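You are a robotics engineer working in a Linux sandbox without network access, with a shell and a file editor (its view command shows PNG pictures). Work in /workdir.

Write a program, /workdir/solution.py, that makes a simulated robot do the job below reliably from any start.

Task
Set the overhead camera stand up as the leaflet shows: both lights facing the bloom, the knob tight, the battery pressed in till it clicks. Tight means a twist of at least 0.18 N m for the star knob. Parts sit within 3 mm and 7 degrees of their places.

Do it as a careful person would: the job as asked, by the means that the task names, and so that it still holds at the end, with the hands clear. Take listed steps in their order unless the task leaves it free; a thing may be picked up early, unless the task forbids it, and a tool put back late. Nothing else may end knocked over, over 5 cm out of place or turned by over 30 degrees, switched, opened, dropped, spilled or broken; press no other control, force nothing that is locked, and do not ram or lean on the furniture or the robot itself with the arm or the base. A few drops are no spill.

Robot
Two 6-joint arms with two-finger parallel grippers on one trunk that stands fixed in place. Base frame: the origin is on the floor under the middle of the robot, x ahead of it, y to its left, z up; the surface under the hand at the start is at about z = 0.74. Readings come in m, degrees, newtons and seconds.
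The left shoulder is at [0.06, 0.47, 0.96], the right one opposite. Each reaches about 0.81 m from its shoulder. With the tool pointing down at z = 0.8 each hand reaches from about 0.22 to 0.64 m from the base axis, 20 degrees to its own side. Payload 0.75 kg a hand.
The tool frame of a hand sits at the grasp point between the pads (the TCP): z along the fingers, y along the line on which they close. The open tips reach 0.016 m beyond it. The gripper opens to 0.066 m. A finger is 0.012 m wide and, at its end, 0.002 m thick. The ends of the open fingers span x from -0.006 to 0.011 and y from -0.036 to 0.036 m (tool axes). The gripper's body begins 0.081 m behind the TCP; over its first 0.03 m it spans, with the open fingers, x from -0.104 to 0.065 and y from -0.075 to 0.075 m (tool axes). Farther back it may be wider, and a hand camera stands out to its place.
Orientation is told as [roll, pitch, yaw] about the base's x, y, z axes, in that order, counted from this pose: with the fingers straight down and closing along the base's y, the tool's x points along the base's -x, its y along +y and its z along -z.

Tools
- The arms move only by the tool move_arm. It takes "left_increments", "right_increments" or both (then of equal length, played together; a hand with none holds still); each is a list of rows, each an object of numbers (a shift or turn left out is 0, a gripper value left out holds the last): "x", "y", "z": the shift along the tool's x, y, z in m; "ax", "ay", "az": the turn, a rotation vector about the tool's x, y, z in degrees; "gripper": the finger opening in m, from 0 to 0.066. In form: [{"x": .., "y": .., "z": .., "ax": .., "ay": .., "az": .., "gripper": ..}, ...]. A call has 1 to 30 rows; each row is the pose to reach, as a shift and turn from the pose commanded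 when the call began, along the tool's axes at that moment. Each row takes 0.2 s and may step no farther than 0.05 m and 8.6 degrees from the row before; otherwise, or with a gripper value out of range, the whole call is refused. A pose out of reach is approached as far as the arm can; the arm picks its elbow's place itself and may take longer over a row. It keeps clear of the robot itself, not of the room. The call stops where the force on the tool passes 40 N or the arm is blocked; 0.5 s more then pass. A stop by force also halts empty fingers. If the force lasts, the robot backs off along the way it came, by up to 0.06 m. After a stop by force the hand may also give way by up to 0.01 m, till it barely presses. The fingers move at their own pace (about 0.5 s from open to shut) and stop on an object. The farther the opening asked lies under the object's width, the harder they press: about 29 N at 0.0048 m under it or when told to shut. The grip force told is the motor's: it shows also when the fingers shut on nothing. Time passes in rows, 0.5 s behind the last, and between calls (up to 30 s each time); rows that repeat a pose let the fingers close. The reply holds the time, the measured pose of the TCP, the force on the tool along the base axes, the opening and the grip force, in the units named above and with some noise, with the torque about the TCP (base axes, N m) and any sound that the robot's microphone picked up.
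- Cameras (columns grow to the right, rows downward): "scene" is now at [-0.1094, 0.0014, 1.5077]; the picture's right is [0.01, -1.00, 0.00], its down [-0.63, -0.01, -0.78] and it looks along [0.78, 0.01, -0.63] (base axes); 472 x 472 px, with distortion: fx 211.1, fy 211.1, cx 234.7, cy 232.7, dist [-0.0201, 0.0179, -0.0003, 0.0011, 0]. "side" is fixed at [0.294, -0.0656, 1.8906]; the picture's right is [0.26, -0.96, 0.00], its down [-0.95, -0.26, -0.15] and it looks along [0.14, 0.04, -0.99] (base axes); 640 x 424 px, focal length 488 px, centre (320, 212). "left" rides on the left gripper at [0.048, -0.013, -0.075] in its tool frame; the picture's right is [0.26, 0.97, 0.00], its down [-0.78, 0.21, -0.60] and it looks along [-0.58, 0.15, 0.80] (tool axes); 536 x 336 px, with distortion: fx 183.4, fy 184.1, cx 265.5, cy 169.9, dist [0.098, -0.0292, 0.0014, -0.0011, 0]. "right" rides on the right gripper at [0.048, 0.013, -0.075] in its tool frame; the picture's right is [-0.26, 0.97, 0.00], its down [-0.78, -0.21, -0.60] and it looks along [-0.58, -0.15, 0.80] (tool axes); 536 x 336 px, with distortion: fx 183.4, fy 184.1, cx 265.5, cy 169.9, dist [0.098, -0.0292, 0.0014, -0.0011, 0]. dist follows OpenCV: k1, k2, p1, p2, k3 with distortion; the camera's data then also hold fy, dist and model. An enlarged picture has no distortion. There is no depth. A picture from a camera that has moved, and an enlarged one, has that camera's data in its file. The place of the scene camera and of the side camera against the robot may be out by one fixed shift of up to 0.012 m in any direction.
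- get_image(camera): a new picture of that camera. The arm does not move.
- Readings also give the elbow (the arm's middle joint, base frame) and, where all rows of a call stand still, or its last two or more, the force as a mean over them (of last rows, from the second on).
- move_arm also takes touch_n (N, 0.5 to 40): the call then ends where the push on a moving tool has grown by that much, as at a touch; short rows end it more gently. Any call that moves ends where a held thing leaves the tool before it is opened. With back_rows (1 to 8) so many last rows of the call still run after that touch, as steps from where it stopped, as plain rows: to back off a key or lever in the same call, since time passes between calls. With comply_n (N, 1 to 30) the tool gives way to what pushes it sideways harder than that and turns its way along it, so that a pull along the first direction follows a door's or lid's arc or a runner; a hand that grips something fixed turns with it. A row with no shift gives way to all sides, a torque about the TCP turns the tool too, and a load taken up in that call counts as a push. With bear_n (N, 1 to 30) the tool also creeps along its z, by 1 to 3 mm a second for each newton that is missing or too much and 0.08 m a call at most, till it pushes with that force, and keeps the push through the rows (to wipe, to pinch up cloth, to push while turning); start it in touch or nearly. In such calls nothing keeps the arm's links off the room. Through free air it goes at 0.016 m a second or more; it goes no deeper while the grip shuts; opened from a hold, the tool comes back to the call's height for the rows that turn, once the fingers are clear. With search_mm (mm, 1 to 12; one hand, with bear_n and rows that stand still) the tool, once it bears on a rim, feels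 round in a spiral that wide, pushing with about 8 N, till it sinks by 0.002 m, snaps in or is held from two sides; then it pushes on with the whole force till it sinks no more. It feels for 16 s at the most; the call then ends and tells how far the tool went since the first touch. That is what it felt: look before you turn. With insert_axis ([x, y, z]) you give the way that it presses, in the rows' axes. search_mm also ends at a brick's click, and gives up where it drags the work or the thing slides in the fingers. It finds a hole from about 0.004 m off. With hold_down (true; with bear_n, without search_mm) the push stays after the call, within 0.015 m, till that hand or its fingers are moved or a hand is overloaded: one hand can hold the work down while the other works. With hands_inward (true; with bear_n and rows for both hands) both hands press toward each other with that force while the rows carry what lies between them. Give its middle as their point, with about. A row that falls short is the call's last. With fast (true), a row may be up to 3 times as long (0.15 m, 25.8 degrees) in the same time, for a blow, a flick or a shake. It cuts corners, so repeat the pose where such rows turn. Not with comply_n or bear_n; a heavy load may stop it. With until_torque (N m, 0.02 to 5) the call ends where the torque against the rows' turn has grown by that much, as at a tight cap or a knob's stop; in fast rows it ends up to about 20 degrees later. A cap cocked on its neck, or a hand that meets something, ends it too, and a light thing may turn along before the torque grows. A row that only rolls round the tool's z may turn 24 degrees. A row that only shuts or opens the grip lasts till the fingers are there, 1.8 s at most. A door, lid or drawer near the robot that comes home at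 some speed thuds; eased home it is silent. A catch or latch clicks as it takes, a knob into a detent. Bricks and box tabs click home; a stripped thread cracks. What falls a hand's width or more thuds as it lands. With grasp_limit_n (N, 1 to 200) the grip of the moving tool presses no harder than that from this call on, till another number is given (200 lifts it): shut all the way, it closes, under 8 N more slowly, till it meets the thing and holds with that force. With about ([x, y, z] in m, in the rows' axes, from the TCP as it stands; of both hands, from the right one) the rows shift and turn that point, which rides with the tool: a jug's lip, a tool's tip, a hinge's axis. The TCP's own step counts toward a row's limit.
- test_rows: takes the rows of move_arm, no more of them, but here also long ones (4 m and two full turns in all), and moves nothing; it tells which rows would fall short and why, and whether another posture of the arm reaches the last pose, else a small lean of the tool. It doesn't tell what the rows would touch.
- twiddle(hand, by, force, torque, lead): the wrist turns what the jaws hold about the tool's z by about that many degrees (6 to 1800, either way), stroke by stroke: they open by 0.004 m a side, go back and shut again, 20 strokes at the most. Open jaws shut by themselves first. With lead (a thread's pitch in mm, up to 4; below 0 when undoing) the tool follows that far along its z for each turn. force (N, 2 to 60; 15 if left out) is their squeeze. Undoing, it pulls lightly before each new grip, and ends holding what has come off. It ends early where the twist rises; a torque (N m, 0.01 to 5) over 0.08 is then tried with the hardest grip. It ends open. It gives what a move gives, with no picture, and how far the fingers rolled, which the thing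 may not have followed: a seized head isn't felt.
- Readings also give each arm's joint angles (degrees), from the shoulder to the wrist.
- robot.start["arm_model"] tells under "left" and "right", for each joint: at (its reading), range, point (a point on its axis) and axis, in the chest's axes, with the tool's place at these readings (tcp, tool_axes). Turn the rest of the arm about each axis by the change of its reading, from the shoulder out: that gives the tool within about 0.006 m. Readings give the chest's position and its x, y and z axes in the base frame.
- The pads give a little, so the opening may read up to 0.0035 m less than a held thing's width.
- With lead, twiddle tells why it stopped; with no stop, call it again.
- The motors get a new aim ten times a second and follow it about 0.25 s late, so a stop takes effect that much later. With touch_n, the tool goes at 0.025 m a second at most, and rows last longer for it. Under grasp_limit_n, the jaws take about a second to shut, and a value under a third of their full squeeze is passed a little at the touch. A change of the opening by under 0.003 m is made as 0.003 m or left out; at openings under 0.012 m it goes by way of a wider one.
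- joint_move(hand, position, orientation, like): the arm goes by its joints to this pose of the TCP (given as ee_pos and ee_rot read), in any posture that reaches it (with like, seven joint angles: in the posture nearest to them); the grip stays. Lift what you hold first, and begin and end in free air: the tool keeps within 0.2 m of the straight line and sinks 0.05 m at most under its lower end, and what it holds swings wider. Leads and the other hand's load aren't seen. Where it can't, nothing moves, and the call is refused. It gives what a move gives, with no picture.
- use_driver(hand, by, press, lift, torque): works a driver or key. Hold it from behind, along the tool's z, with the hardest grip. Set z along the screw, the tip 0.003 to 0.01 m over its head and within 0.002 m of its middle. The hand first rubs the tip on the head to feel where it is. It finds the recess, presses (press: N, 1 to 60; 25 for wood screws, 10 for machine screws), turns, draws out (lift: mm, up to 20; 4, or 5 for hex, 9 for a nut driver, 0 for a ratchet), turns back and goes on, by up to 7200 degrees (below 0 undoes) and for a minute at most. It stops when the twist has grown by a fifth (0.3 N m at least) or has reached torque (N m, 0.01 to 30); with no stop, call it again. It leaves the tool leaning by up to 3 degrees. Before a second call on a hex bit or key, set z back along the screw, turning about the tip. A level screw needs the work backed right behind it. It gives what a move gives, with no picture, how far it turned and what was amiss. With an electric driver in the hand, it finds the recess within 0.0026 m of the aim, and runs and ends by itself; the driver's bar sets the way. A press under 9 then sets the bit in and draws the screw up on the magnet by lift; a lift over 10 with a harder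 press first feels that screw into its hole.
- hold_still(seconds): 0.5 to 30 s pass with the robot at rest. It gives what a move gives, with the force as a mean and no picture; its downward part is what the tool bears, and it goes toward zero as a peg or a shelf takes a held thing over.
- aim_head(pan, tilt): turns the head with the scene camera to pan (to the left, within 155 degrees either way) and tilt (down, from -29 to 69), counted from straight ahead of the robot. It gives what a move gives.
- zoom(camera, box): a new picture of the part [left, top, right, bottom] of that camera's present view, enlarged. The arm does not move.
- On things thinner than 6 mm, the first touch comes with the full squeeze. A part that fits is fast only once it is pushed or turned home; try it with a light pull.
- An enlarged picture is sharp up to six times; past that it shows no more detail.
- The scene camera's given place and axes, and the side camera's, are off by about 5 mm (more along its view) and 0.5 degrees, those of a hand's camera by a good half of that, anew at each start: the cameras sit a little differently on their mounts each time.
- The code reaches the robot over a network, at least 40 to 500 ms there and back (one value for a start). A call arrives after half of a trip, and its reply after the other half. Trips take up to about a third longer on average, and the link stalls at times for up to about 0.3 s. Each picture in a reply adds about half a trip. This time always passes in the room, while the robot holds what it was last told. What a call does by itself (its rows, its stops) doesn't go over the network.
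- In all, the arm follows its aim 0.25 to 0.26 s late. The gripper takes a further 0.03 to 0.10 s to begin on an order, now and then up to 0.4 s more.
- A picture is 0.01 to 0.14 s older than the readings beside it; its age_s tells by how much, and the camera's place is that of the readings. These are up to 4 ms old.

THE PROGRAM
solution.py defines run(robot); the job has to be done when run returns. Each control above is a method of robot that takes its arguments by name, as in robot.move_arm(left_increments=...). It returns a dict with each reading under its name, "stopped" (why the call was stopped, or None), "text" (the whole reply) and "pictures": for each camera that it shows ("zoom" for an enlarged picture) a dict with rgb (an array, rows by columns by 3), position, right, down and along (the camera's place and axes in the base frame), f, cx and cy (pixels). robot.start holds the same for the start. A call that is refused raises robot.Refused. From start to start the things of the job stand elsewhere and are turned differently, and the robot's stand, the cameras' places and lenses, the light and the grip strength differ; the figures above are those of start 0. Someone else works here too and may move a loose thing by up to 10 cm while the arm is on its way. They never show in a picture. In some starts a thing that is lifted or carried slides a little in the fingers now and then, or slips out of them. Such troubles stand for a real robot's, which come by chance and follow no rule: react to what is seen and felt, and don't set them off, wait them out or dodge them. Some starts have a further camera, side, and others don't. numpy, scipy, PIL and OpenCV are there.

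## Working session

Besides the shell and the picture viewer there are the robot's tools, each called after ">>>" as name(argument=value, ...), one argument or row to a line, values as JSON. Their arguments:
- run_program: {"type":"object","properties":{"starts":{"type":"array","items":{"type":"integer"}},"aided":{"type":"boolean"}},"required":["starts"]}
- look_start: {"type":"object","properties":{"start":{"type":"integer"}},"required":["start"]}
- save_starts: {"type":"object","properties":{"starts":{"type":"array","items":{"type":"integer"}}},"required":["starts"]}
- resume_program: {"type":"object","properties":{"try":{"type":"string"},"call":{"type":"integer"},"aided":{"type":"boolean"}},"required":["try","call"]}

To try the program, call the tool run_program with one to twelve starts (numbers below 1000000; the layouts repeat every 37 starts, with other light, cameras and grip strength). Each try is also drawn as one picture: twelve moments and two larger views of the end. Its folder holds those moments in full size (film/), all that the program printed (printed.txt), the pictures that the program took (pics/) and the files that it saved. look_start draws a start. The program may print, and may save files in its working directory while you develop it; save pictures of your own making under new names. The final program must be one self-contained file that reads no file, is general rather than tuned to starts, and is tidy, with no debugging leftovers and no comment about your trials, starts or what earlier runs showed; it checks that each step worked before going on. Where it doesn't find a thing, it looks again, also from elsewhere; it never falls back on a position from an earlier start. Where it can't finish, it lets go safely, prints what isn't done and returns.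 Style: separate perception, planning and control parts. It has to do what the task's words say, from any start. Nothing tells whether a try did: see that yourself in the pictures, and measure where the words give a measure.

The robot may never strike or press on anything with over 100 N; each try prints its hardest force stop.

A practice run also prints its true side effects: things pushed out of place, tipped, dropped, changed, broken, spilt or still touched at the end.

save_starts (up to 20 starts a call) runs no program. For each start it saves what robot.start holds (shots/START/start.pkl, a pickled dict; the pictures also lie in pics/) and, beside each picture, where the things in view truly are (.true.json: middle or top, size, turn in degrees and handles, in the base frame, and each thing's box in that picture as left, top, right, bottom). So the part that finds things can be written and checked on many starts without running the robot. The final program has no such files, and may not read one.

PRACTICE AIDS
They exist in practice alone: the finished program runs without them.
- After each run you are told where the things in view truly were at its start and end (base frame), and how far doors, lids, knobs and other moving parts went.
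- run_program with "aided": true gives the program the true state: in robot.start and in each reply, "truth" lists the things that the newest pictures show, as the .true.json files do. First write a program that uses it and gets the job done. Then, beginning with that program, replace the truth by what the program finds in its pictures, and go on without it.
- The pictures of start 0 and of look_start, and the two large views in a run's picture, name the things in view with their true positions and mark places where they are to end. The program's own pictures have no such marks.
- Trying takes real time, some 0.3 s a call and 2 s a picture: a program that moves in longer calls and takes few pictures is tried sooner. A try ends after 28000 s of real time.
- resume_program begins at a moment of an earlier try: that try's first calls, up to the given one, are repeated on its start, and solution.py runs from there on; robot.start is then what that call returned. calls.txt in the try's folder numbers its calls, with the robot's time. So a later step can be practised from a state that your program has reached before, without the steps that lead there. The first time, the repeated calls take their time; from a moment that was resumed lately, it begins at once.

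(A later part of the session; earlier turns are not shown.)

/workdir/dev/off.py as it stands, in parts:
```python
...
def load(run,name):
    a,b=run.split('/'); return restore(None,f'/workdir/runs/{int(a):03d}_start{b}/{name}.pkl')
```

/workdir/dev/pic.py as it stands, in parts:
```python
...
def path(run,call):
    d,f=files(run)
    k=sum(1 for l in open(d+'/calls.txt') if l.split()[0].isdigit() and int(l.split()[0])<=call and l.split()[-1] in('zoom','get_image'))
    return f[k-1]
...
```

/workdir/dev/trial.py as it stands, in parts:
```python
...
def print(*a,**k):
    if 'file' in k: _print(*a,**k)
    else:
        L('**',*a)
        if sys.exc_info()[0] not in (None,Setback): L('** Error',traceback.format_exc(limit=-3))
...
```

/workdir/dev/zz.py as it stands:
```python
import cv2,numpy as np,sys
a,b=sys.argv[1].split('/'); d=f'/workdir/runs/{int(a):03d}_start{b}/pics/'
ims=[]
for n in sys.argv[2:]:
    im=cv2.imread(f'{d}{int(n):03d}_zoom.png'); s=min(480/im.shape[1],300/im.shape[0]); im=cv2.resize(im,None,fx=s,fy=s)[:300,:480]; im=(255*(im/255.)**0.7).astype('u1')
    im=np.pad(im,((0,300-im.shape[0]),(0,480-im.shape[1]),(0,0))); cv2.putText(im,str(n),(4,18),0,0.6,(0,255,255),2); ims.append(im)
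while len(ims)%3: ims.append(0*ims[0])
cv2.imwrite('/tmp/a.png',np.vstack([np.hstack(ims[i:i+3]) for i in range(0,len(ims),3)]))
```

```bash
cd /workdir; cat src/j_skills.py
```

```text
# ======================================================================================================================
# Control: the things a pair of hands can do
# ======================================================================================================================

class Worker:
    """Looks, picks, puts down, fits, screws, presses and slides. A skill that goes wrong raises a Setback."""

    def __init__(self, robot):
        self.arms = {hand: Arm(robot, hand) for hand in HANDS}
        self.arms['left'].partner, self.arms['right'].partner = self.arms['right'], self.arms['left']
        self.bench = Bench()
        self.room = Room(self.bench, self.arms)
        self.eyes = Eyes(robot, self.arms, self.bench)

    # ---- getting about and looking

    def go(self, arm, goal):
        """Takes an arm to joint angles, or its tool to a pose, by a free route."""
        q = goal if goal.ndim == 1 else arm.chain.solve(goal, 5 * DEG)
        if q is None:
            raise Setback(f'the {arm.hand} hand cannot reach its goal')
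        route, partner = self.room.route(arm, q), arm.partner
        if route is None and not partner.load and (retreat := self.room.route(partner, partner.rest)) is not None:
            partner.glide(retreat)
            route = self.room.route(arm, q)
        if route is None:
            raise Setback(f'the {arm.hand} arm finds no free way')
        arm.glide(route, 0.7 if arm.load else 1)

    def peer(self, arm, *arguments, **options):
        """Takes a hand to a lookout, and says whether there was one."""
        route = self.room.lookout(arm, *arguments, **options)
        if route is not None:
            arm.glide(route)
        return route is not None

    def park(self, *arms):
        for arm in arms or sorted(self.arms.values(), key=lambda arm: -arm.pose[2, 3]):
            if np.abs(arm.q - arm.rest).max() > 8 * DEG:
                self.go(arm, arm.rest)
            if not arm.load and arm.opening < OPEN:
                arm.grip(OPEN)

    def withdraw(self, arm):
        """Draws a hand that is close to anything straight back or, if it holds a part, straight up."""
        if clearance(arm.bodies(), self.room.obstacles(arm)) < 0.02:
            arm.relax()
            if not arm.load and 3 * MM < arm.gap > arm.opening + 1 * MM:
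                arm.grip(arm.gap + 10 * MM)
            arm.retreat((arm.load.kind.entry + 15 * MM) * EZ if arm.load else -0.04 * arm.pose[:3, 2])

    def nearest_arm(self, point):
        return min(self.arms.values(), key=lambda arm: norm(point - arm.chain.shoulder))

    def calibrate(self):
        """Looks at the slabs from many sides, to learn where the hands and the cameras truly are; says if that worked."""
        calibration = Calibration({hand: arm.chain for hand, arm in self.arms.items()}, self.bench)
        for slab in self.bench.slabs.values():
            self.eyes.sight_slab(calibration, 'scene', slab)
        for arm in self.arms.values():
            board = min((self.bench[name] for name in BOARDS), key=lambda slab: norm(slab.middle - arm.chain.shoulder))
            visited = [arm.q]

            def taste(angles, sights):
                novelty = np.min([norm((angles - q) * (1, 1, 1, 1, 1.5, 0.6), axis=1) for q in visited], axis=0)
                return 6 * ramp(sights[:, 2], 0.72, 0.4) - 1.5 * np.minimum(novelty, 1.6) + 0.6 * norm((angles - arm.q) * TRAVEL, axis=1)

            for i, slab in enumerate([self.bench['base']] * 3 + [board] * 6 + [self.bench['base']] * 4):
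                if self.peer(arm, slab.middle[None], 0.26 if i < 4 else 0.22, taste, but=[slab]):
                    visited.append(arm.q)
                    self.eyes.sight_slab(calibration, arm.hand, slab)
            self.park(arm)
        return all(calibration.agreeing(hand) >= 8 for hand in HANDS)

    def sides(self, part, count, steepness):
        """Takes the nearer hand round a part, and at each stop gives the camera to use."""
        arm, sights = self.nearest_arm(part.middle), []
        self.park(arm.partner)

        def taste(angles, ways):
            alike = np.max([ways @ sight for sight in sights] or [0 * ways[:, 0]], axis=0)
            return 3 * np.abs(ways[:, 2] - steepness) + 4 * ramp(alike, 0.55, 1) + 1.5 * norm((angles - arm.q) * TRAVEL, axis=1)

        for _ in range(count):
            arm.opening = OPEN
            close = self.peer(arm, apply(part.pose, part.shape.skin[::40]), 0.09 + 0.7 * part.shape.radius, taste, but=[part])
            if close:
                sights.append(unit(arm.chain.camera(arm.q)[:3, 3] - part.middle))
            yield arm.hand if close else 'scene'

    def examine(self, part):
        """Looks at a part and at the loose parts next to it from three sides, to find just how they lie."""
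        near = [other for other in self.bench.neighbours(part, part.pose, Shape.NEAR) if not other.examined]
        views = {thing: [] for thing in [*near, part]}
        for camera in self.sides(part, 3, 0.75):
            for thing, seen in views.items():
                seen.append(self.eyes.look(camera, thing.middle, 2 * thing.shape.radius + 0.05, 0.4))
        for thing, seen in views.items():
            fit, merit = find_part(seen, thing, self.bench, thing.middle)
            if merit > 0.3 and norm(apply(fit.pose, thing.shape.middle) - thing.middle) < 0.035:
                thing.pose, thing.examined = fit.pose, True
            elif thing is part:
                part.mirages, part.pose = (*part.mirages, part.middle), None
                raise Setback(f'the {part.name} is not where it was')

    def hunt(self, part):
        """Searches the table for a part with the hands' cameras, patch by patch."""
        for y, x in itertools.product((0, -0.25, -0.5, 0.25, 0.5), (0.36, 0.6)):
            point = np.array([x, y, TABLE])
            arm = self.nearest_arm(point)
            self.park(arm.partner)
            if self.peer(arm, point[None], 0.2, lambda angles, ways: -4 * ways[:, 2] + norm((angles - arm.q) * TRAVEL, axis=1)):
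                fit, merit = find_part([self.eyes.look(arm.hand, point, 0.32)], part, self.bench, point, 0.22)
                if merit > 0.3:
                    part.pose = fit.pose
                    return
        raise Setback(f'the {part.name} is nowhere to be seen')

    # ---- picking and putting down

    def approach(self, arm, thing, tool, opening):
        """Brings the tool to a pose that is given in a thing's frame, watching the thing on the way."""
        self.park(arm.partner)
        arm.opening = opening
        self.go(arm, backed(thing.pose @ tool, APPROACH))
        for distance in (18 * MM, 0):
            if not self.eyes.watch(arm, thing):
                raise Setback(f'the {thing.name} is not where it was')
            arm.straight(backed(thing.pose @ tool, distance), pace=8 * MM if distance else 4 * MM)

    def take_hold(self, arm, thing, grip, opening):
        self.approach(arm, thing, grip.tool, opening)
        arm.settle(thing.pose @ grip.tool, FINGERTIP, 1 * MM, 3)
        arm.grip(0, thing.kind.squeeze)
        if not 0.88 * grip.width - 2 * MM < arm.gap < grip.width + (6 if thing.shape.ragged else 2.5) * MM:
            self.let_go(arm, opening)
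            raise Setback(f'the fingers did not close on the {thing.name} as they should')

    def let_go(self, arm, opening):
        arm.relax()
        arm.carry(None)
        arm.grip(opening)
        arm.retreat((5 * MM - APPROACH) * arm.pose[:3, 2])

    def pick(self, part, move):
        arm, part.pose = move.arm, move.start
        self.take_hold(arm, part, move.grip, move.opening)
        part.pose, part.examined, width = arm.pose @ inv(move.grip.tool), False, arm.gap
        arm.carry(part)
        arm.straight(moved(arm.pose, (part.kind.entry + LIFT) * EZ), pace=5 * MM)
        if arm.gap < width - 4 * MM or not self.eyes.measure_load(arm):
            raise Setback(f'the {part.name} did not come along')

    def put_down(self, move):
        arm, part = move.arm, move.arm.load
        self.go(arm, moved(move.end, LIFT * EZ) @ inv(arm.held))
        self.eyes.measure_load(arm)
        arm.straight(moved(move.end, 4 * MM * EZ) @ inv(arm.held), pace=5 * MM)
        arm.straight(moved(move.end, -1.5 * MM * EZ) @ inv(arm.held), pace=2 * MM, learn=False)
        self.let_go(arm, move.end_opening)
        part.pose = move.end

    def shove(self, part, arm, tool, shift):
        """Lays the shut fingertips on a part and draws it along."""
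        self.approach(arm, part, inv(part.pose) @ tool, 0)
        tool = moved(arm.pose, -3 * MM * EZ)
        for share in (0, 0.5, 1):
            arm.push(moved(tool, share * shift), FINGERTIP, -3 * EZ, stir=False)
        part.pose = moved(part.pose, shift)
        self.let_go(arm, 0)

    # ---- fitting

    def post_observer(self, arm, step, tool, sights):
        """Brings the other hand's camera to where it sees the joint from a new side; gives the cameras to use."""
        observer, kind = arm.partner, step.kind
        mouth = step.mouth + 3 * MM * EZ
        angles = arm.chain.solve_all(np.array([tool, backed(tool, APPROACH), moved(tool, kind.entry * EZ)]), 8 * DEG)
        keep_off = [body for q in angles if not np.isnan(q[0]) for body in arm.chain.bodies(q, OPEN)]
        if kind.screwed:
            keep_off += [(hand_with(OPEN), tool @ frame(rz(turn))) for turn in np.arange(12) * np.pi / 6]
        last = sights[-1] if sights else arm.chain.camera(arm.q)[:3, 3] - mouth

        def taste(angles, ways):
            alike = np.abs(unit(ways * (1, 1, 0)) @ unit(last * (1, 1, 0)))
            alike = 6 * ramp(alike, 0.5, 1) if sights else 1.2 * alike
            return 3 * np.abs(ways[:, 2] - 0.35) + alike + 0.7 * norm((angles - observer.q) * TRAVEL, axis=1)

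        points = mouth + np.array([EX, EY, -EX, -EY, EZ]) * 6 * MM
        if not self.peer(observer, points, 0.16 if kind.screwed else 0.12, taste, keep_off, [arm.load]):
            self.park(observer)
            return [arm.hand, 'scene']
        sights.append(observer.chain.camera(observer.q)[:3, 3] - mouth)
        return [arm.hand, observer.hand, 'scene']

    def fit(self, step, move):
        """Lines the held part up over its place by sight, eases it in, pushes it home, lets go and sees that it is there."""
        arm, part, kind, sights, cameras = move.arm, move.arm.load, step.kind, [], []
        down, loose, arm.clicked = -step.target[:3, 2], part.shape.ragged, False

        def tool(height, aside=np.zeros(3)):
            return moved(kind.like(step.target, move.end), height * step.target[:3, 2] + aside) @ inv(arm.held)

        def foot():
            return apply(arm.held, np.array(kind.foot))

        def look(span=0.1):
            return self.eyes.joint_views(step, part, cameras, arm.hand, span)

        def look_anew():
            cameras[:] = self.post_observer(arm, step, tool(0), sights)
            return look()

        def measure(views, first=False):
            if not self.eyes.measure_joint(step, part, views, first):
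                raise Setback(f'the {part.name} or its place does not show')

        self.go(arm, tool(kind.entry + LIFT))
        measure(look_anew() + look(0.24)[:-1] + (look_anew()[1:] if loose else []), first=True)
        for attempt in range(10):
            arm.straight(tool(kind.entry + 6 * MM), pace=5 * MM, learn=attempt == 0)
            measure(look() + look_anew()[1:] if loose else look_anew() if attempt % 3 == 2 else look())
            aside = step.target[:3, :3] @ rz(2.4 * attempt)[:, 0] * 0.35 * MM * np.sqrt(max(attempt - 2, 0))
            for _ in range(3):
                arm.settle(tool(kind.entry + 6 * MM, aside), foot(), 1.5 * MM, 3)
                if arm.thread(foot(), step.mouth + aside) < 1.3 * MM or step.entered(part.pose):
                    break
                arm.straight(tool(kind.entry + 7 * MM, aside), pace=3 * MM, learn=False)
            if loose:
                arm.straight(tool(kind.entry - 3 * MM, aside), pace=1 * MM, learn=False)
            arm.push(tool(kind.entry - 4 * MM, aside), foot(), kind.push * down, stir=not loose)
            measure(look())
            if step.entered(part.pose):
                break
            arm.relax()
            arm.retreat(-down * max(kind.entry + 5 * MM - step.miss(part.pose)[2], 0))
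        else:
            raise Setback(f'the {part.name} does not go in')
        part.pose = moved(part.pose, -step.target[:3, :2] @ step.miss(part.pose)[:2])
        arm.carry(part)
        step.assign(part)
        try:
            self.push_home(arm, step, tool(0), foot())
        finally:
            self.let_go(arm, move.end_opening)
            part.pose = kind.like(part.pose, step.target)
        if kind.clicks and arm.clicked:
            part.pose, step.done = step.target, True
        elif not self.seated(step, look()):
            raise Setback(f'the {part.name} is not in its place')

    @staticmethod
    def push_home(arm, step, home, foot):
        """Pushes a held part that has entered as far as it goes. One that is screwed is also given its first turn."""
        kind, down = step.kind, -step.target[:3, 2]
        height = 6 * MM * kind.screwed
        tool = moved(home, -height * down)
        arm.straight(moved(tool, 1 * MM * down), pace=2 * MM, learn=False)
        if kind.clicks:
            arm.push_till_click(tool, foot, down)
            return
        for share in (0.6, 1.2):
            if step.miss(step.part.pose)[2] > height + 0.5 * MM:
                arm.push(tool, foot, share * kind.push * down)
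        if kind.screwed:
            arm.push(tool, foot, 3 * down, stir=False)
            arm.roll(160 * DEG - arm.q[5], 15 * DEG)

    def touch(self, step, mark):
        """Lays the shut fingertips on top of a fitted part, watching a mark on the way; gives the arm and its tool's pose."""
        up, top = step.target[:3, 2], apply(inv(mark.pose) @ step.target, step.kind.shape.high[2] * EZ)
        arm, tool = plan_touch(self.room, step.part, apply(mark.pose, top) + 10 * MM * up, -8 * MM * up)
        self.approach(arm, mark, inv(mark.pose) @ tool, 0)
        tool, arm.clicked = moved(arm.pose, apply(mark.pose, top) - apply(arm.pose, FINGERTIP)), False
        arm.straight(tool, pace=2 * MM, learn=False)
        return arm, tool

    def press(self, step):
        """Presses a part that sits on its catch with the fingertips, till it clicks or is seen to be home."""
        part, down = step.part, -step.target[:3, 2]
        arm, tool = self.touch(step, step.parent)
        arm.push_till_click(tool, FINGERTIP, down)
        self.let_go(arm, 0)
        part.pose = step.target
        if not arm.clicked:
            part.pose = moved(part.pose, -3 * MM * down)
            if not (self.inspect(step) and step.miss(part.pose)[2] < 1.5 * MM):
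                raise Setback(f'the {part.name} does not click home')

    def right_column(self):
        """The push on the battery leans the column over in its socket, and tightening the knob twists it. A light, slanting press
        on the counterweight stands it up straight again."""
        step = self.bench.step('counterweight')
        step.part.pose = step.target
        arm, tool = self.touch(step, step.part)
        arm.push(moved(tool, -5 * MM * EZ), FINGERTIP, -8 * EZ - 3 * step.target[:3, 0], stir=False)
        arm.relax()
        arm.straight(moved(arm.pose, 5 * MM * EZ), pace=0.3 * MM, learn=False)
        self.let_go(arm, 0)
        step.part.pose = step.target

    def seated(self, step, views):
        return self.eyes.measure_joint(step, step.part, views) and step.seats(step.part.pose)

    def inspect(self, step):
        """Looks at a part on the stand from three sides, and says whether it is in its place."""
        views = [self.eyes.joint_views(step, step.part, [camera], span=0.13)[0] for camera in self.sides(step.part, 3, 0.45)]
        views[0].doubt = 0
        return self.seated(step, views)

    def screw(self, step):
        """Turns the knob down stroke by stroke, and then tightens it."""
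        arm, knob, tip, opening = self.nearest_arm(step.part.middle), step.part, FINGERTIP * EZ, 0.052
        height = np.clip(step.miss(knob.pose)[2], 0, 7 * MM)

        def tool(above):
            """The tool on the knob's axis, rolled as it is now."""
            axes = swing(arm.pose[:3, 2], -step.target[:3, 2]) @ arm.pose[:3, :3]
            return frame(axes, apply(step.target, (above + 15 * MM) * EZ) - axes @ tip)

        self.park(arm.partner)
        arm.opening = opening
        self.go(arm, tool(height + 0.03))
        arm.roll(-60 * DEG * int((arm.q[5] + 170 * DEG) / (60 * DEG)), 23 * DEG)
        for _ in range(14):
            arm.straight(tool(height), pace=3 * MM)
            arm.settle(tool(height), tip, 0.8 * MM, 3)
            arm.grip(0, 12)
            if arm.gap < 0.026:
                break
            stopped = arm.roll(min(300 * DEG, 150 * DEG - arm.q[5]), 15 * DEG, until_torque=0.12)
            if stopped and height < 2.5 * MM and self.tighten(arm):
                self.let_go(arm, opening)
                return
            height = max(height - 0.85 * MM, 0)
            arm.grip(opening)
            arm.roll(-60 * DEG * int((arm.q[5] + 170 * DEG) / (60 * DEG)), 23 * DEG)
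        self.let_go(arm, opening)
        raise Setback('the knob does not get tight')

    @staticmethod
    def tighten(arm):
        arm.grip(0)
        for _ in range(14):
            arm.roll(1.5 * DEG, 0.6 * DEG)
            if abs(arm.torque @ arm.pose[:3, 2]) > 0.36:
                return True
        return False

    # ---- sliding the base

    def drag_base(self, arm, grip, goal):
        """Drags the base by a socket, pulling that upward to take some weight off the table."""
        base = self.bench['base']
        self.take_hold(arm, base, grip, grip.width + 16 * MM)
        tools = drag_path(base.pose, goal, grip, 22)[0]
        arm.straight(moved(tools[1], 18 * MM * EZ), pace=3 * MM, learn=False)
        arm.trace(moved(tools[2:], 18 * MM * EZ), learn=False)
        arm.straight(goal @ grip.tool, pace=3 * MM, learn=False)
        self.bench.shift(base, goal)
        self.let_go(arm, grip.width + 22 * MM)
```

```bash
cd /workdir; python3 - <<'E'
import glob,json,os
d='runs/070_start369/pics/'
fs=sorted(glob.glob(d+'*.json'))
for f in fs:
    n=int(os.path.basename(f).split('_')[0])
    if 375<=n<=470:
        j=json.load(open(f)); print(os.path.basename(f)[:-5], [round(x,2) for x in j['position']], end=' | ')
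E
```

```text
380_zoom [0.4, -0.05, 0.94] | 381_zoom [0.46, 0.12, 0.85] | 382_zoom [-0.12, -0.0, 1.49] | 386_zoom [0.52, -0.38, 0.9] | 388_zoom [0.53, -0.64, 0.92] | 392_zoom [0.37, -0.54, 0.9] | 394_zoom [0.51, -0.49, 0.89] | 396_zoom [0.51, -0.49, 0.86] | 400_zoom [0.51, -0.49, 0.88] | 401_zoom [-0.12, -0.0, 1.49] | 403_zoom [0.42, -0.57, 0.85] | 404_zoom [-0.12, -0.0, 1.49] | 411_zoom [0.39, -0.45, 0.91] | 414_zoom [0.59, -0.52, 0.9] | 417_zoom [0.36, -0.63, 0.91] | 419_zoom [0.5, -0.52, 0.89] | 421_zoom [0.48, -0.53, 0.86] | 425_zoom [0.47, -0.54, 0.88] | 426_zoom [-0.12, -0.0, 1.49] | 431_zoom [0.37, -0.08, 0.88] | 432_zoom [0.23, 0.11, 0.85] | 433_zoom [-0.12, -0.0, 1.49] | 434_zoom [0.37, -0.08, 0.88] | 435_zoom [0.23, 0.11, 0.85] | 436_zoom [-0.12, -0.0, 1.49] | 438_zoom [0.37, -0.08, 0.86] | 439_zoom [0.23, 0.11, 0.85] | 440_zoom [-0.12, -0.0, 1.49] | 447_zoom [0.37, -0.09, 0.84] | 448_zoom [0.23, 0.11, 0.85] | 449_zoom [-0.12, -0.0, 1.49] | 455_zoom [0.4, -0.09, 0.87] | 456_zoom [0.23, 0.11, 0.84] | 457_zoom [-0.12, -0.0, 1.49] | 463_zoom [0.39, 0.35, 1.03] | 465_zoom [0.48, 0.15, 1.03] | 467_zoom [0.63, 0.42, 1.03] | 470_zoom [0.52, 0.41, 0.9] | 
```

```bash
cd /workdir; python3 - <<'E'
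import glob,json,os
d='runs/070_start369/pics/'
fs=sorted(glob.glob(d+'*.json'))
for f in fs:
    n=int(os.path.basename(f).split('_')[0])
    if 460<=n<=560:
        j=json.load(open(f)); print(os.path.basename(f)[:-5], [round(x,2) for x in j['position']], end=' | ')
E
echo; awk '$1>=340 && $1<=412' runs/070_start369/calls.txt | awk '{printf "%s:%s:%s ", $1,$2,substr($4,1,4)} END{print ""}'
```

```text
463_zoom [0.39, 0.35, 1.03] | 465_zoom [0.48, 0.15, 1.03] | 467_zoom [0.63, 0.42, 1.03] | 470_zoom [0.52, 0.41, 0.9] | 472_zoom [0.52, 0.39, 0.87] | 476_zoom [0.52, 0.38, 0.92] | 477_zoom [-0.12, -0.0, 1.49] | 478_zoom [-0.12, -0.0, 1.49] | 479_zoom [-0.12, -0.0, 1.49] | 480_zoom [-0.12, -0.0, 1.49] | 481_zoom [-0.12, -0.0, 1.49] | 482_zoom [-0.12, -0.0, 1.49] | 483_zoom [-0.12, -0.0, 1.49] | 484_zoom [-0.12, -0.0, 1.49] | 485_zoom [-0.12, -0.0, 1.49] | 486_zoom [-0.12, -0.0, 1.49] | 487_zoom [-0.12, -0.0, 1.49] | 488_zoom [-0.12, -0.0, 1.49] | 489_zoom [-0.12, -0.0, 1.49] | 493_scene [-0.12, -0.0, 1.49] | 494_zoom [-0.12, -0.0, 1.49] | 495_zoom [-0.12, -0.0, 1.49] | 496_zoom [-0.12, -0.0, 1.49] | 497_zoom [-0.12, -0.0, 1.49] | 498_zoom [-0.12, -0.0, 1.49] | 499_zoom [-0.12, -0.0, 1.49] | 500_zoom [-0.12, -0.0, 1.49] | 501_zoom [-0.12, -0.0, 1.49] | 502_zoom [-0.12, -0.0, 1.49] | 503_zoom [-0.12, -0.0, 1.49] | 504_zoom [-0.12, -0.0, 1.49] | 505_zoom [-0.12, -0.0, 1.49] | 509_zoom [0.28, 0.04, 0.91] | 510_zoom [0.39, -0.15, 0.86] | 511_zoom [-0.12, -0.0, 1.49] | 512_zoom [0.28, 0.04, 0.91] | 513_zoom [0.39, -0.15, 0.86] | 514_zoom [-0.12, -0.0, 1.49] | 517_zoom [0.3, 0.05, 0.92] | 518_zoom [0.39, -0.15, 0.86] | 519_zoom [-0.12, 0.0, 1.49] | 541_zoom [0.28, 0.03, 0.9] | 542_zoom [0.39, -0.15, 0.86] | 543_zoom [-0.12, -0.0, 1.49] | 546_zoom [-0.12, -0.0, 1.49] | 547_zoom [-0.12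, -0.0, 1.49] | 548_zoom [-0.12, -0.0, 1.49] | 549_zoom [-0.12, -0.0, 1.49] | 550_zoom [-0.12, -0.0, 1.49] | 551_zoom [-0.12, -0.0, 1.49] | 552_zoom [-0.12, -0.0, 1.49] | 553_zoom [-0.12, -0.0, 1.49] | 554_zoom [-0.12, -0.0, 1.49] | 555_zoom [-0.12, -0.0, 1.49] | 556_zoom [-0.12, -0.0, 1.49] | 557_zoom [-0.12, -0.0, 1.49] | 
340:644.2:zoom 341:644.4:zoom 342:644.6:zoom 343:651.8:move 344:654.1:move 345:658.0:move 346:658.1:zoom 347:663.3:move 348:663.4:zoom 349:670.3:move 350:671.6:move 351:671.7:zoom 352:677.9:move 353:678.0:zoom 354:679.8:move 355:679.9:zoom 356:681.9:move 357:683.4:move 358:685.8:move 359:686.0:zoom 360:686.2:zoom 361:692.7:move 362:692.9:zoom 363:693.1:zoom 364:694.9:move 365:696.4:move 366:697.5:move 367:698.9:move 368:701.4:move 369:704.7:move 370:704.8:zoom 371:710.8:move 372:710.9:zoom 373:717.8:move 374:720.4:move 375:720.6:zoom 376:726.2:move 377:726.3:zoom 378:728.3:move 379:728.4:zoom 380:730.5:move 381:732.0:move 382:734.5:move 383:734.6:zoom 384:734.9:zoom 385:741.9:move 386:746.1:move 387:752.3:move 388:752.4:zoom 389:752.6:zoom 390:752.9:zoom 391:753.1:zoom 392:753.5:zoom 393:753.7:zoom 394:755.7:move 395:755.9:zoom 396:756.1:zoom 397:756.3:zoom 398:758.0:move 399:759.5:move 400:761.0:move 401:762.5:move 402:764.3:move 403:770.6:move 404:770.7:zoom 405:771.0:zoom 406:771.2:zoom 407:772.5:move 408:778.8:move 409:779.9:move 410:781.1:move 411:783.6:move 412:783.7:zoom 
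```

```bash
cd /workdir; python3 dev/zz.py 70/369 463 470 472 476 477 478 509 510 511 517 518 519 541 542 543
```

```text
(no output)
```

View /tmp/a.png

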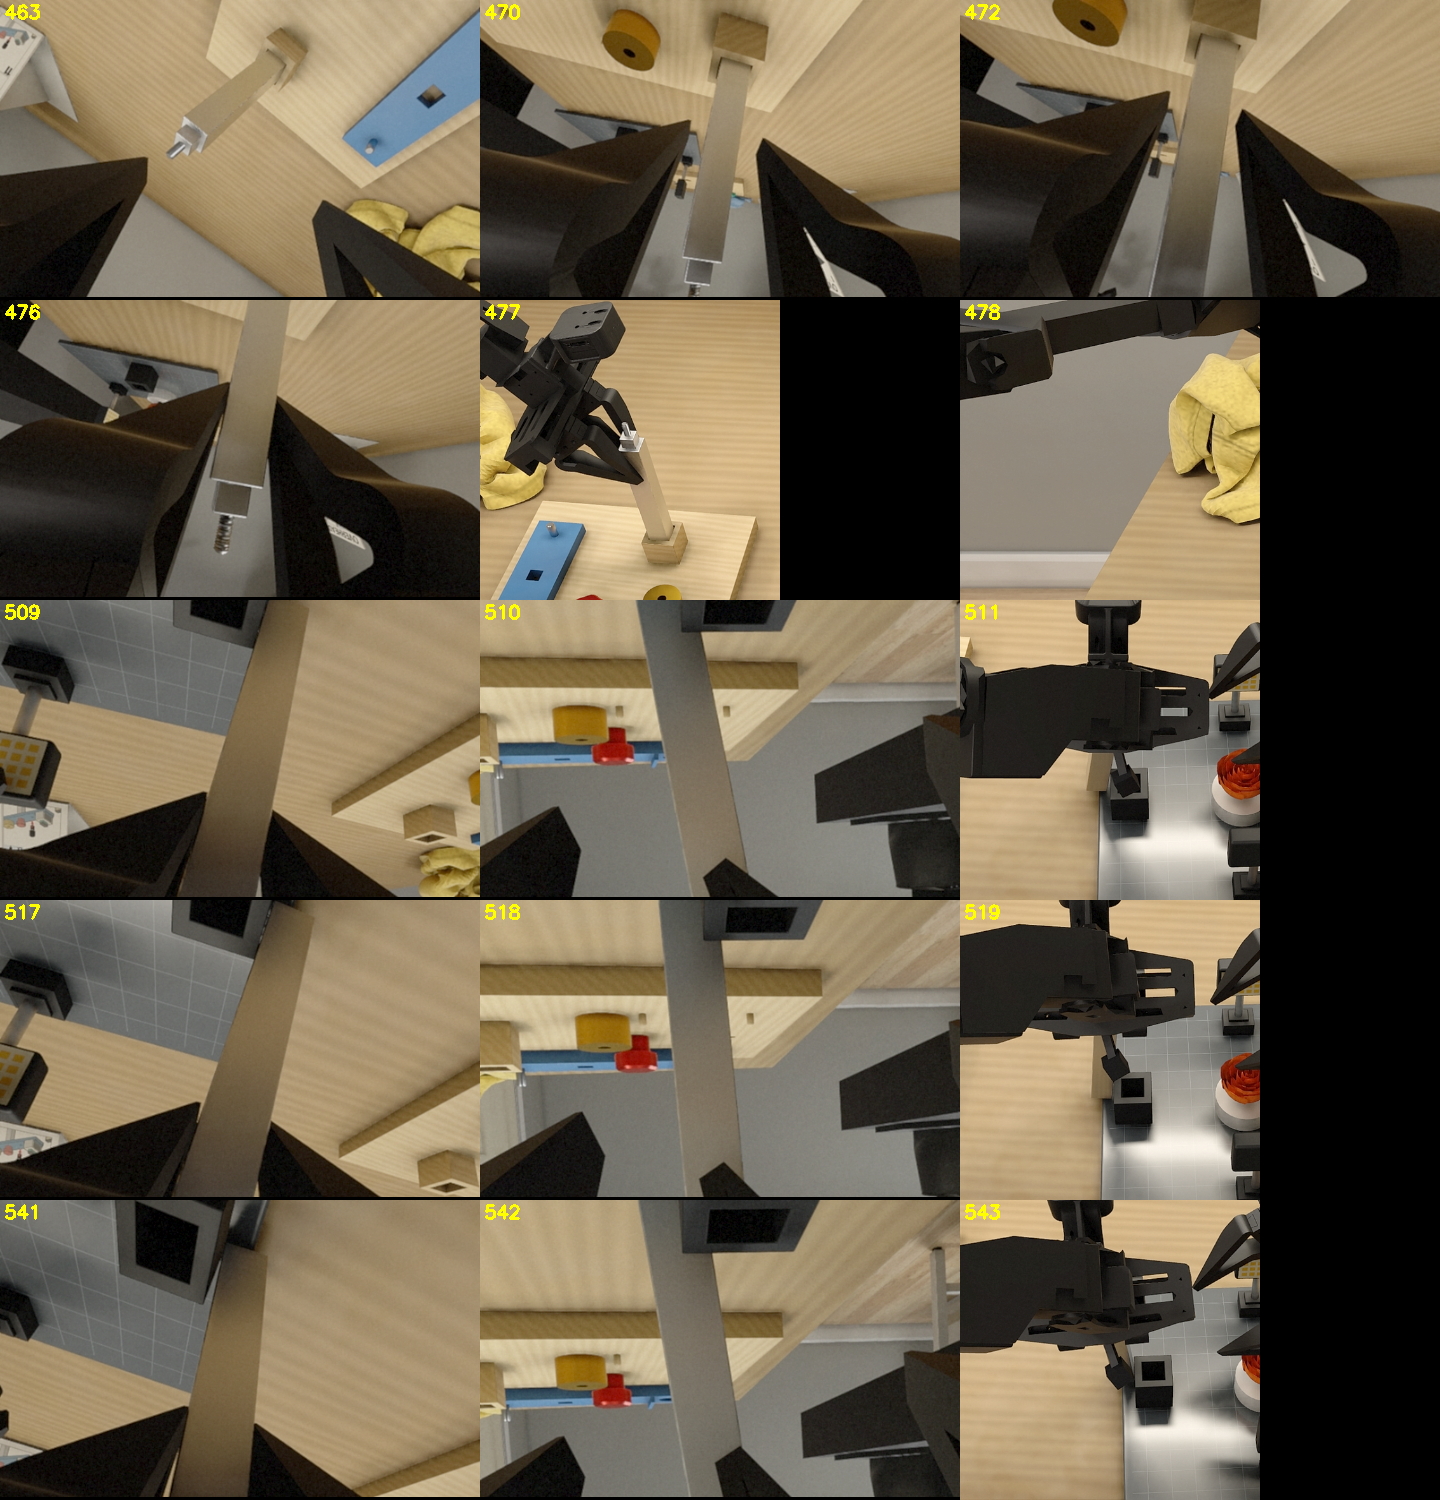

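```bash
cd /workdir; cat src/i_eyes.py
```

```text
# ======================================================================================================================
# Perception: taking pictures, and keeping the bench up to date with them
# ======================================================================================================================

class Eyes:
    """The head's camera and the two on the hands."""

    ZOOM = 6

    def __init__(self, robot, arms, bench):
        self.robot, self.arms, self.bench = robot, arms, bench
        self.lenses = {hand: View.of(robot.start['pictures'][hand]) for hand in HANDS}
        self.scene_error = np.zeros(6)

    def aim_head(self, pan=0):
        self.robot.aim_head(pan=pan, tilt=50)
        self.lenses['scene'] = View.of(self.robot.get_image(camera='scene')['pictures']['scene'])

    def _lens(self, camera):
        lens, arm = copy.copy(self.lenses[camera]), self.arms.get(camera)
        lens.pose = arm.chain.camera(arm.q) if arm else nudged(lens.pose, self.scene_error)
        return lens

    def _zoom(self, camera, centre, factor):
        half = self.lenses[camera].size / factor / 2
        centre = np.clip(centre, half, self.lenses[camera].size - half)
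        view = View.of(self.robot.zoom(camera=camera, box=np.r_[centre - half, centre + half].tolist())['pictures']['zoom'])
        view.pose = self._lens(camera).pose
        return self._with_arms(view, camera)

    def _with_arms(self, view, camera):
        bodies = []
        for hand, arm in self.arms.items():
            own = [(hand_with(arm.gap, fingers_only=True), arm.pose)]
            bodies += own if hand == camera else arm.chain.bodies(arm.q, arm.gap) + [arm.chain.upper_arm(arm.q)]
        view.blockers = [(shape, inv(view.pose) @ pose) for shape, pose in bodies]
        return view

    def look(self, camera, point, span, doubt=1.0):
        """An enlarged view that shows about span metres around a point."""
        lens = self._lens(camera)
        factor = lens.size.min() * max(lens.local(point)[2], 0.02) ** 2 / norm(point - lens.eye) / lens.f / span
        view = self._zoom(camera, lens.project(point), np.clip(factor, 1.2, self.ZOOM))
        view.doubt = doubt
        return view

    def overview(self):
        """The whole table, put together from enlarged tiles."""
        lens = self._lens('scene')
        pixels = lens.project(np.array([[x, y, z] for x, z in ((0.18, TABLE), (0.78, TABLE), (0.66, 0.95)) for y in (-0.72, 0.66)]))
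        tile = lens.size[0] / self.ZOOM
        spans = zip(np.maximum(pixels.min(0), 0) + tile / 2, np.minimum(pixels.max(0), lens.size) - tile / 2)
        centres = itertools.product(*(np.linspace(low, high, int((high - low) / (tile - 7)) + 2) for low, high in spans))
        return self._with_arms(mosaic([self._zoom('scene', np.array(centre), self.ZOOM) for centre in centres]), 'scene')

    def sight_slab(self, calibration, camera, slab):
        """Measures a slab's pose as one camera sees it, for the calibration."""
        view = self.look(camera, slab.middle, 0.3 if camera in HANDS else 0.34, doubt=0)
        trials = [(trial, fit_edges([trial], [guess(slab, 15 * MM, 4 * DEG)], self.bench.bodies([slab]), widths)[0])
                  for trial in (view, caught(view, slab.shape, slab.pose)) for widths in ((7, 4, 2.5, 1.5), (3, 2, 1.5))]
        view, fit = max(trials, key=lambda trial: trial[1].support * trial[1].count)
        if fit.support > 0.5 and fit.count > 80:
            calibration.add(camera, self.arms[camera].q if camera in HANDS else self.lenses[camera].pose, slab.name, view, fit)
            self.scene_error = calibration.scene_error

    def refit(self, views, guesses, widths, focus=None):
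        """Fits things, given with their guesses, to the views and notes their poses. If the first of them fits badly, it is
        sought nearby by its colours, and lower down, where it may have slid. Says whether they show."""
        (thing, first), *rest = guesses.items()
        covers, others = [(entry.shape, entry.pose) for _, entry in rest], self.bench.bodies(guesses)
        evidence = Evidence(views[:2], thing, thing.middle, self.bench, covers=covers)

        def fitted(pose):
            fits = fit_edges(views, [replace(first, pose=pose), *(entry for _, entry in rest)], others, widths, focus)
            return evidence.merit(fits[0]), fits

        merit, fits = fitted(first.pose)
        if merit < 0.2 or fits[0].support < 0.6:
            poses = climb(lambda poses: (poses, evidence.scores(poses, 2)), np.tile(first.pose, (4, 1, 1)), thing.shape.middle,
                          (6 * MM,) * 3, (0.15,) * 3, 12, 16, 0.15)[0]
            poses = [*poses, *(moved(first.pose, -drop * MM * EZ) for drop in (6, 12, 18))]
            better, other_fits = max(map(fitted, poses), key=lambda outcome: outcome[0])
            if better > merit + 0.15:
                merit, fits = better, other_fits
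        if thing.shape.ragged:
            merit, fits = fitted(find_stalk(views, fits[0].pose, covers + others))
        sparse_but_sure = fits[0].count >= 30 and fits[0].support + evidence.scores(fits[0].pose[None])[0] > 0.55
        supports = [fits[0].support + 0.1 * (merit > 0.4)] + [fit.support for fit in fits[1:]]
        if merit < 0.05 and not sparse_but_sure or min(supports) < 0.45:
            return False
        for thing, fit in reversed(list(zip(guesses, fits))):
            self.bench.shift(thing, fit.pose)
        for arm in self.arms.values():
            arm.carry(arm.load)
        return True

    def watch(self, arm, thing):
        """Corrects a thing's pose by one hand's camera alone, and says whether it still shows about where it was."""
        view, before = self.look(arm.hand, thing.middle, 2 * thing.shape.radius + 0.03, doubt=0), thing.pose
        shown = self.refit([view], {thing: guess(thing, 2 * MM, 2 * DEG)}, (12, 6, 3, 1.5))
        return shown and thing.kind.same(before, thing.pose, 8 * MM, (30 if thing.shape.ragged else 8) * DEG)

    def in_hand(self, arm, doubt=1.0):
        """A guess for the part in the fingers, which mostly slides along them and pivots between them."""
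        shift, turn = ((2, 1, 2), (5, 5, 5)) if arm.load.shape.ragged else np.array([(2, 0.5, 2), (1.5, 5, 1.5)]) * doubt
        return guess(arm.load, np.array(shift) * MM, np.array(turn) * DEG, apply(arm.pose, FINGERTIP), arm.pose[:3, :3])

    def measure_load(self, arm):
        """Finds how the part sits in the fingers, and says whether it shows."""
        part = arm.load
        views = [self.look(camera, part.middle, 2 * part.shape.radius + 0.03, camera != arm.hand) for camera in (arm.hand, 'scene')]
        return self.refit(views, {part: self.in_hand(arm)}, (14, 7, 3, 1.5))

    def joint_views(self, step, part, cameras, own=None, span=0.1):
        """Views of where a part meets what it goes on. They are all brought into line with that of the own camera."""
        centre = (step.mouth + 2 * apply(part.pose, np.array(part.kind.foot)) + part.middle) / 4
        return [self.look(camera, centre, span, camera != own) for camera in cameras]

    def follow_rocking(self, thing, views):
        """Finds from a thing on the column, or from the column itself, which way that leans in its socket."""
        base, column = self.bench['base'], self.bench['column']
        socket, axes = apply(base.pose, SOCKET), base.pose[:3, :3]
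        entry, fits = guess(thing, 0.6 * MM, 1.5 * DEG, socket), []
        for lean in np.array([0 * EX, EX, -EX, EY, -EY]) * 2 * DEG:
            start = frame(rot(axes @ lean), socket) @ moved(thing.pose, -socket)
            fits += fit_edges(views, [replace(entry, pose=start)], self.bench.bodies([thing]), (6, 3, 1.5))
            if fits[0].support > 0.88:
                break
        best = max(fits, key=lambda fit: fit.support - 0.03 * (fit is not fits[0]))
        self.bench.shift(column, best.pose @ inv(thing.pose) @ column.pose)

    def align_column(self):
        """Places the column by the loose boom, which shows far better: it runs from its socket through the boom's hole."""
        column, boom = self.bench['column'], self.bench['boom']
        hole = apply(boom.pose, BOOM_HOLE)
        axes = swing(column.pose[:3, 2], unit(hole - apply(self.bench['base'].pose, SOCKET))) @ column.pose[:3, :3]
        height = TENON + 24 * MM * angle(boom.pose[:3, 2], axes[:, 2])      # a boom that sags rides up on the column's shoulder
        column.pose = frame(axes, hole - height * axes[:, 2])

    def measure_joint(self, step, part, views, first=False):
        """Finds how a part, held or let go, stands to what it goes on; says whether both show."""
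        column, mark = self.bench['column'], self.bench['boom'] if step.kind.screwed else step.parent
        if mark in [column, *self.bench.riders(column)]:
            self.follow_rocking(mark, views)
        holder = next((arm for arm in self.arms.values() if arm.load is part), None)
        tilt = 0.25 if mark.name == 'base' else 1.5
        guesses = {part: self.in_hand(holder, 1 if first else 0.6) if holder else guess(part, 3 * MM, 3 * DEG),
                   mark: guess(mark, (2 if first else 0.8) * MM, np.array([tilt, tilt, 1.5]) * DEG * (1 if first else 0.4), step.mouth)}
        shown = self.refit(views, guesses, (10, 5, 2.5, 1.5), step.mouth)
        if step.kind.screwed:
            self.align_column()
        return shown
```

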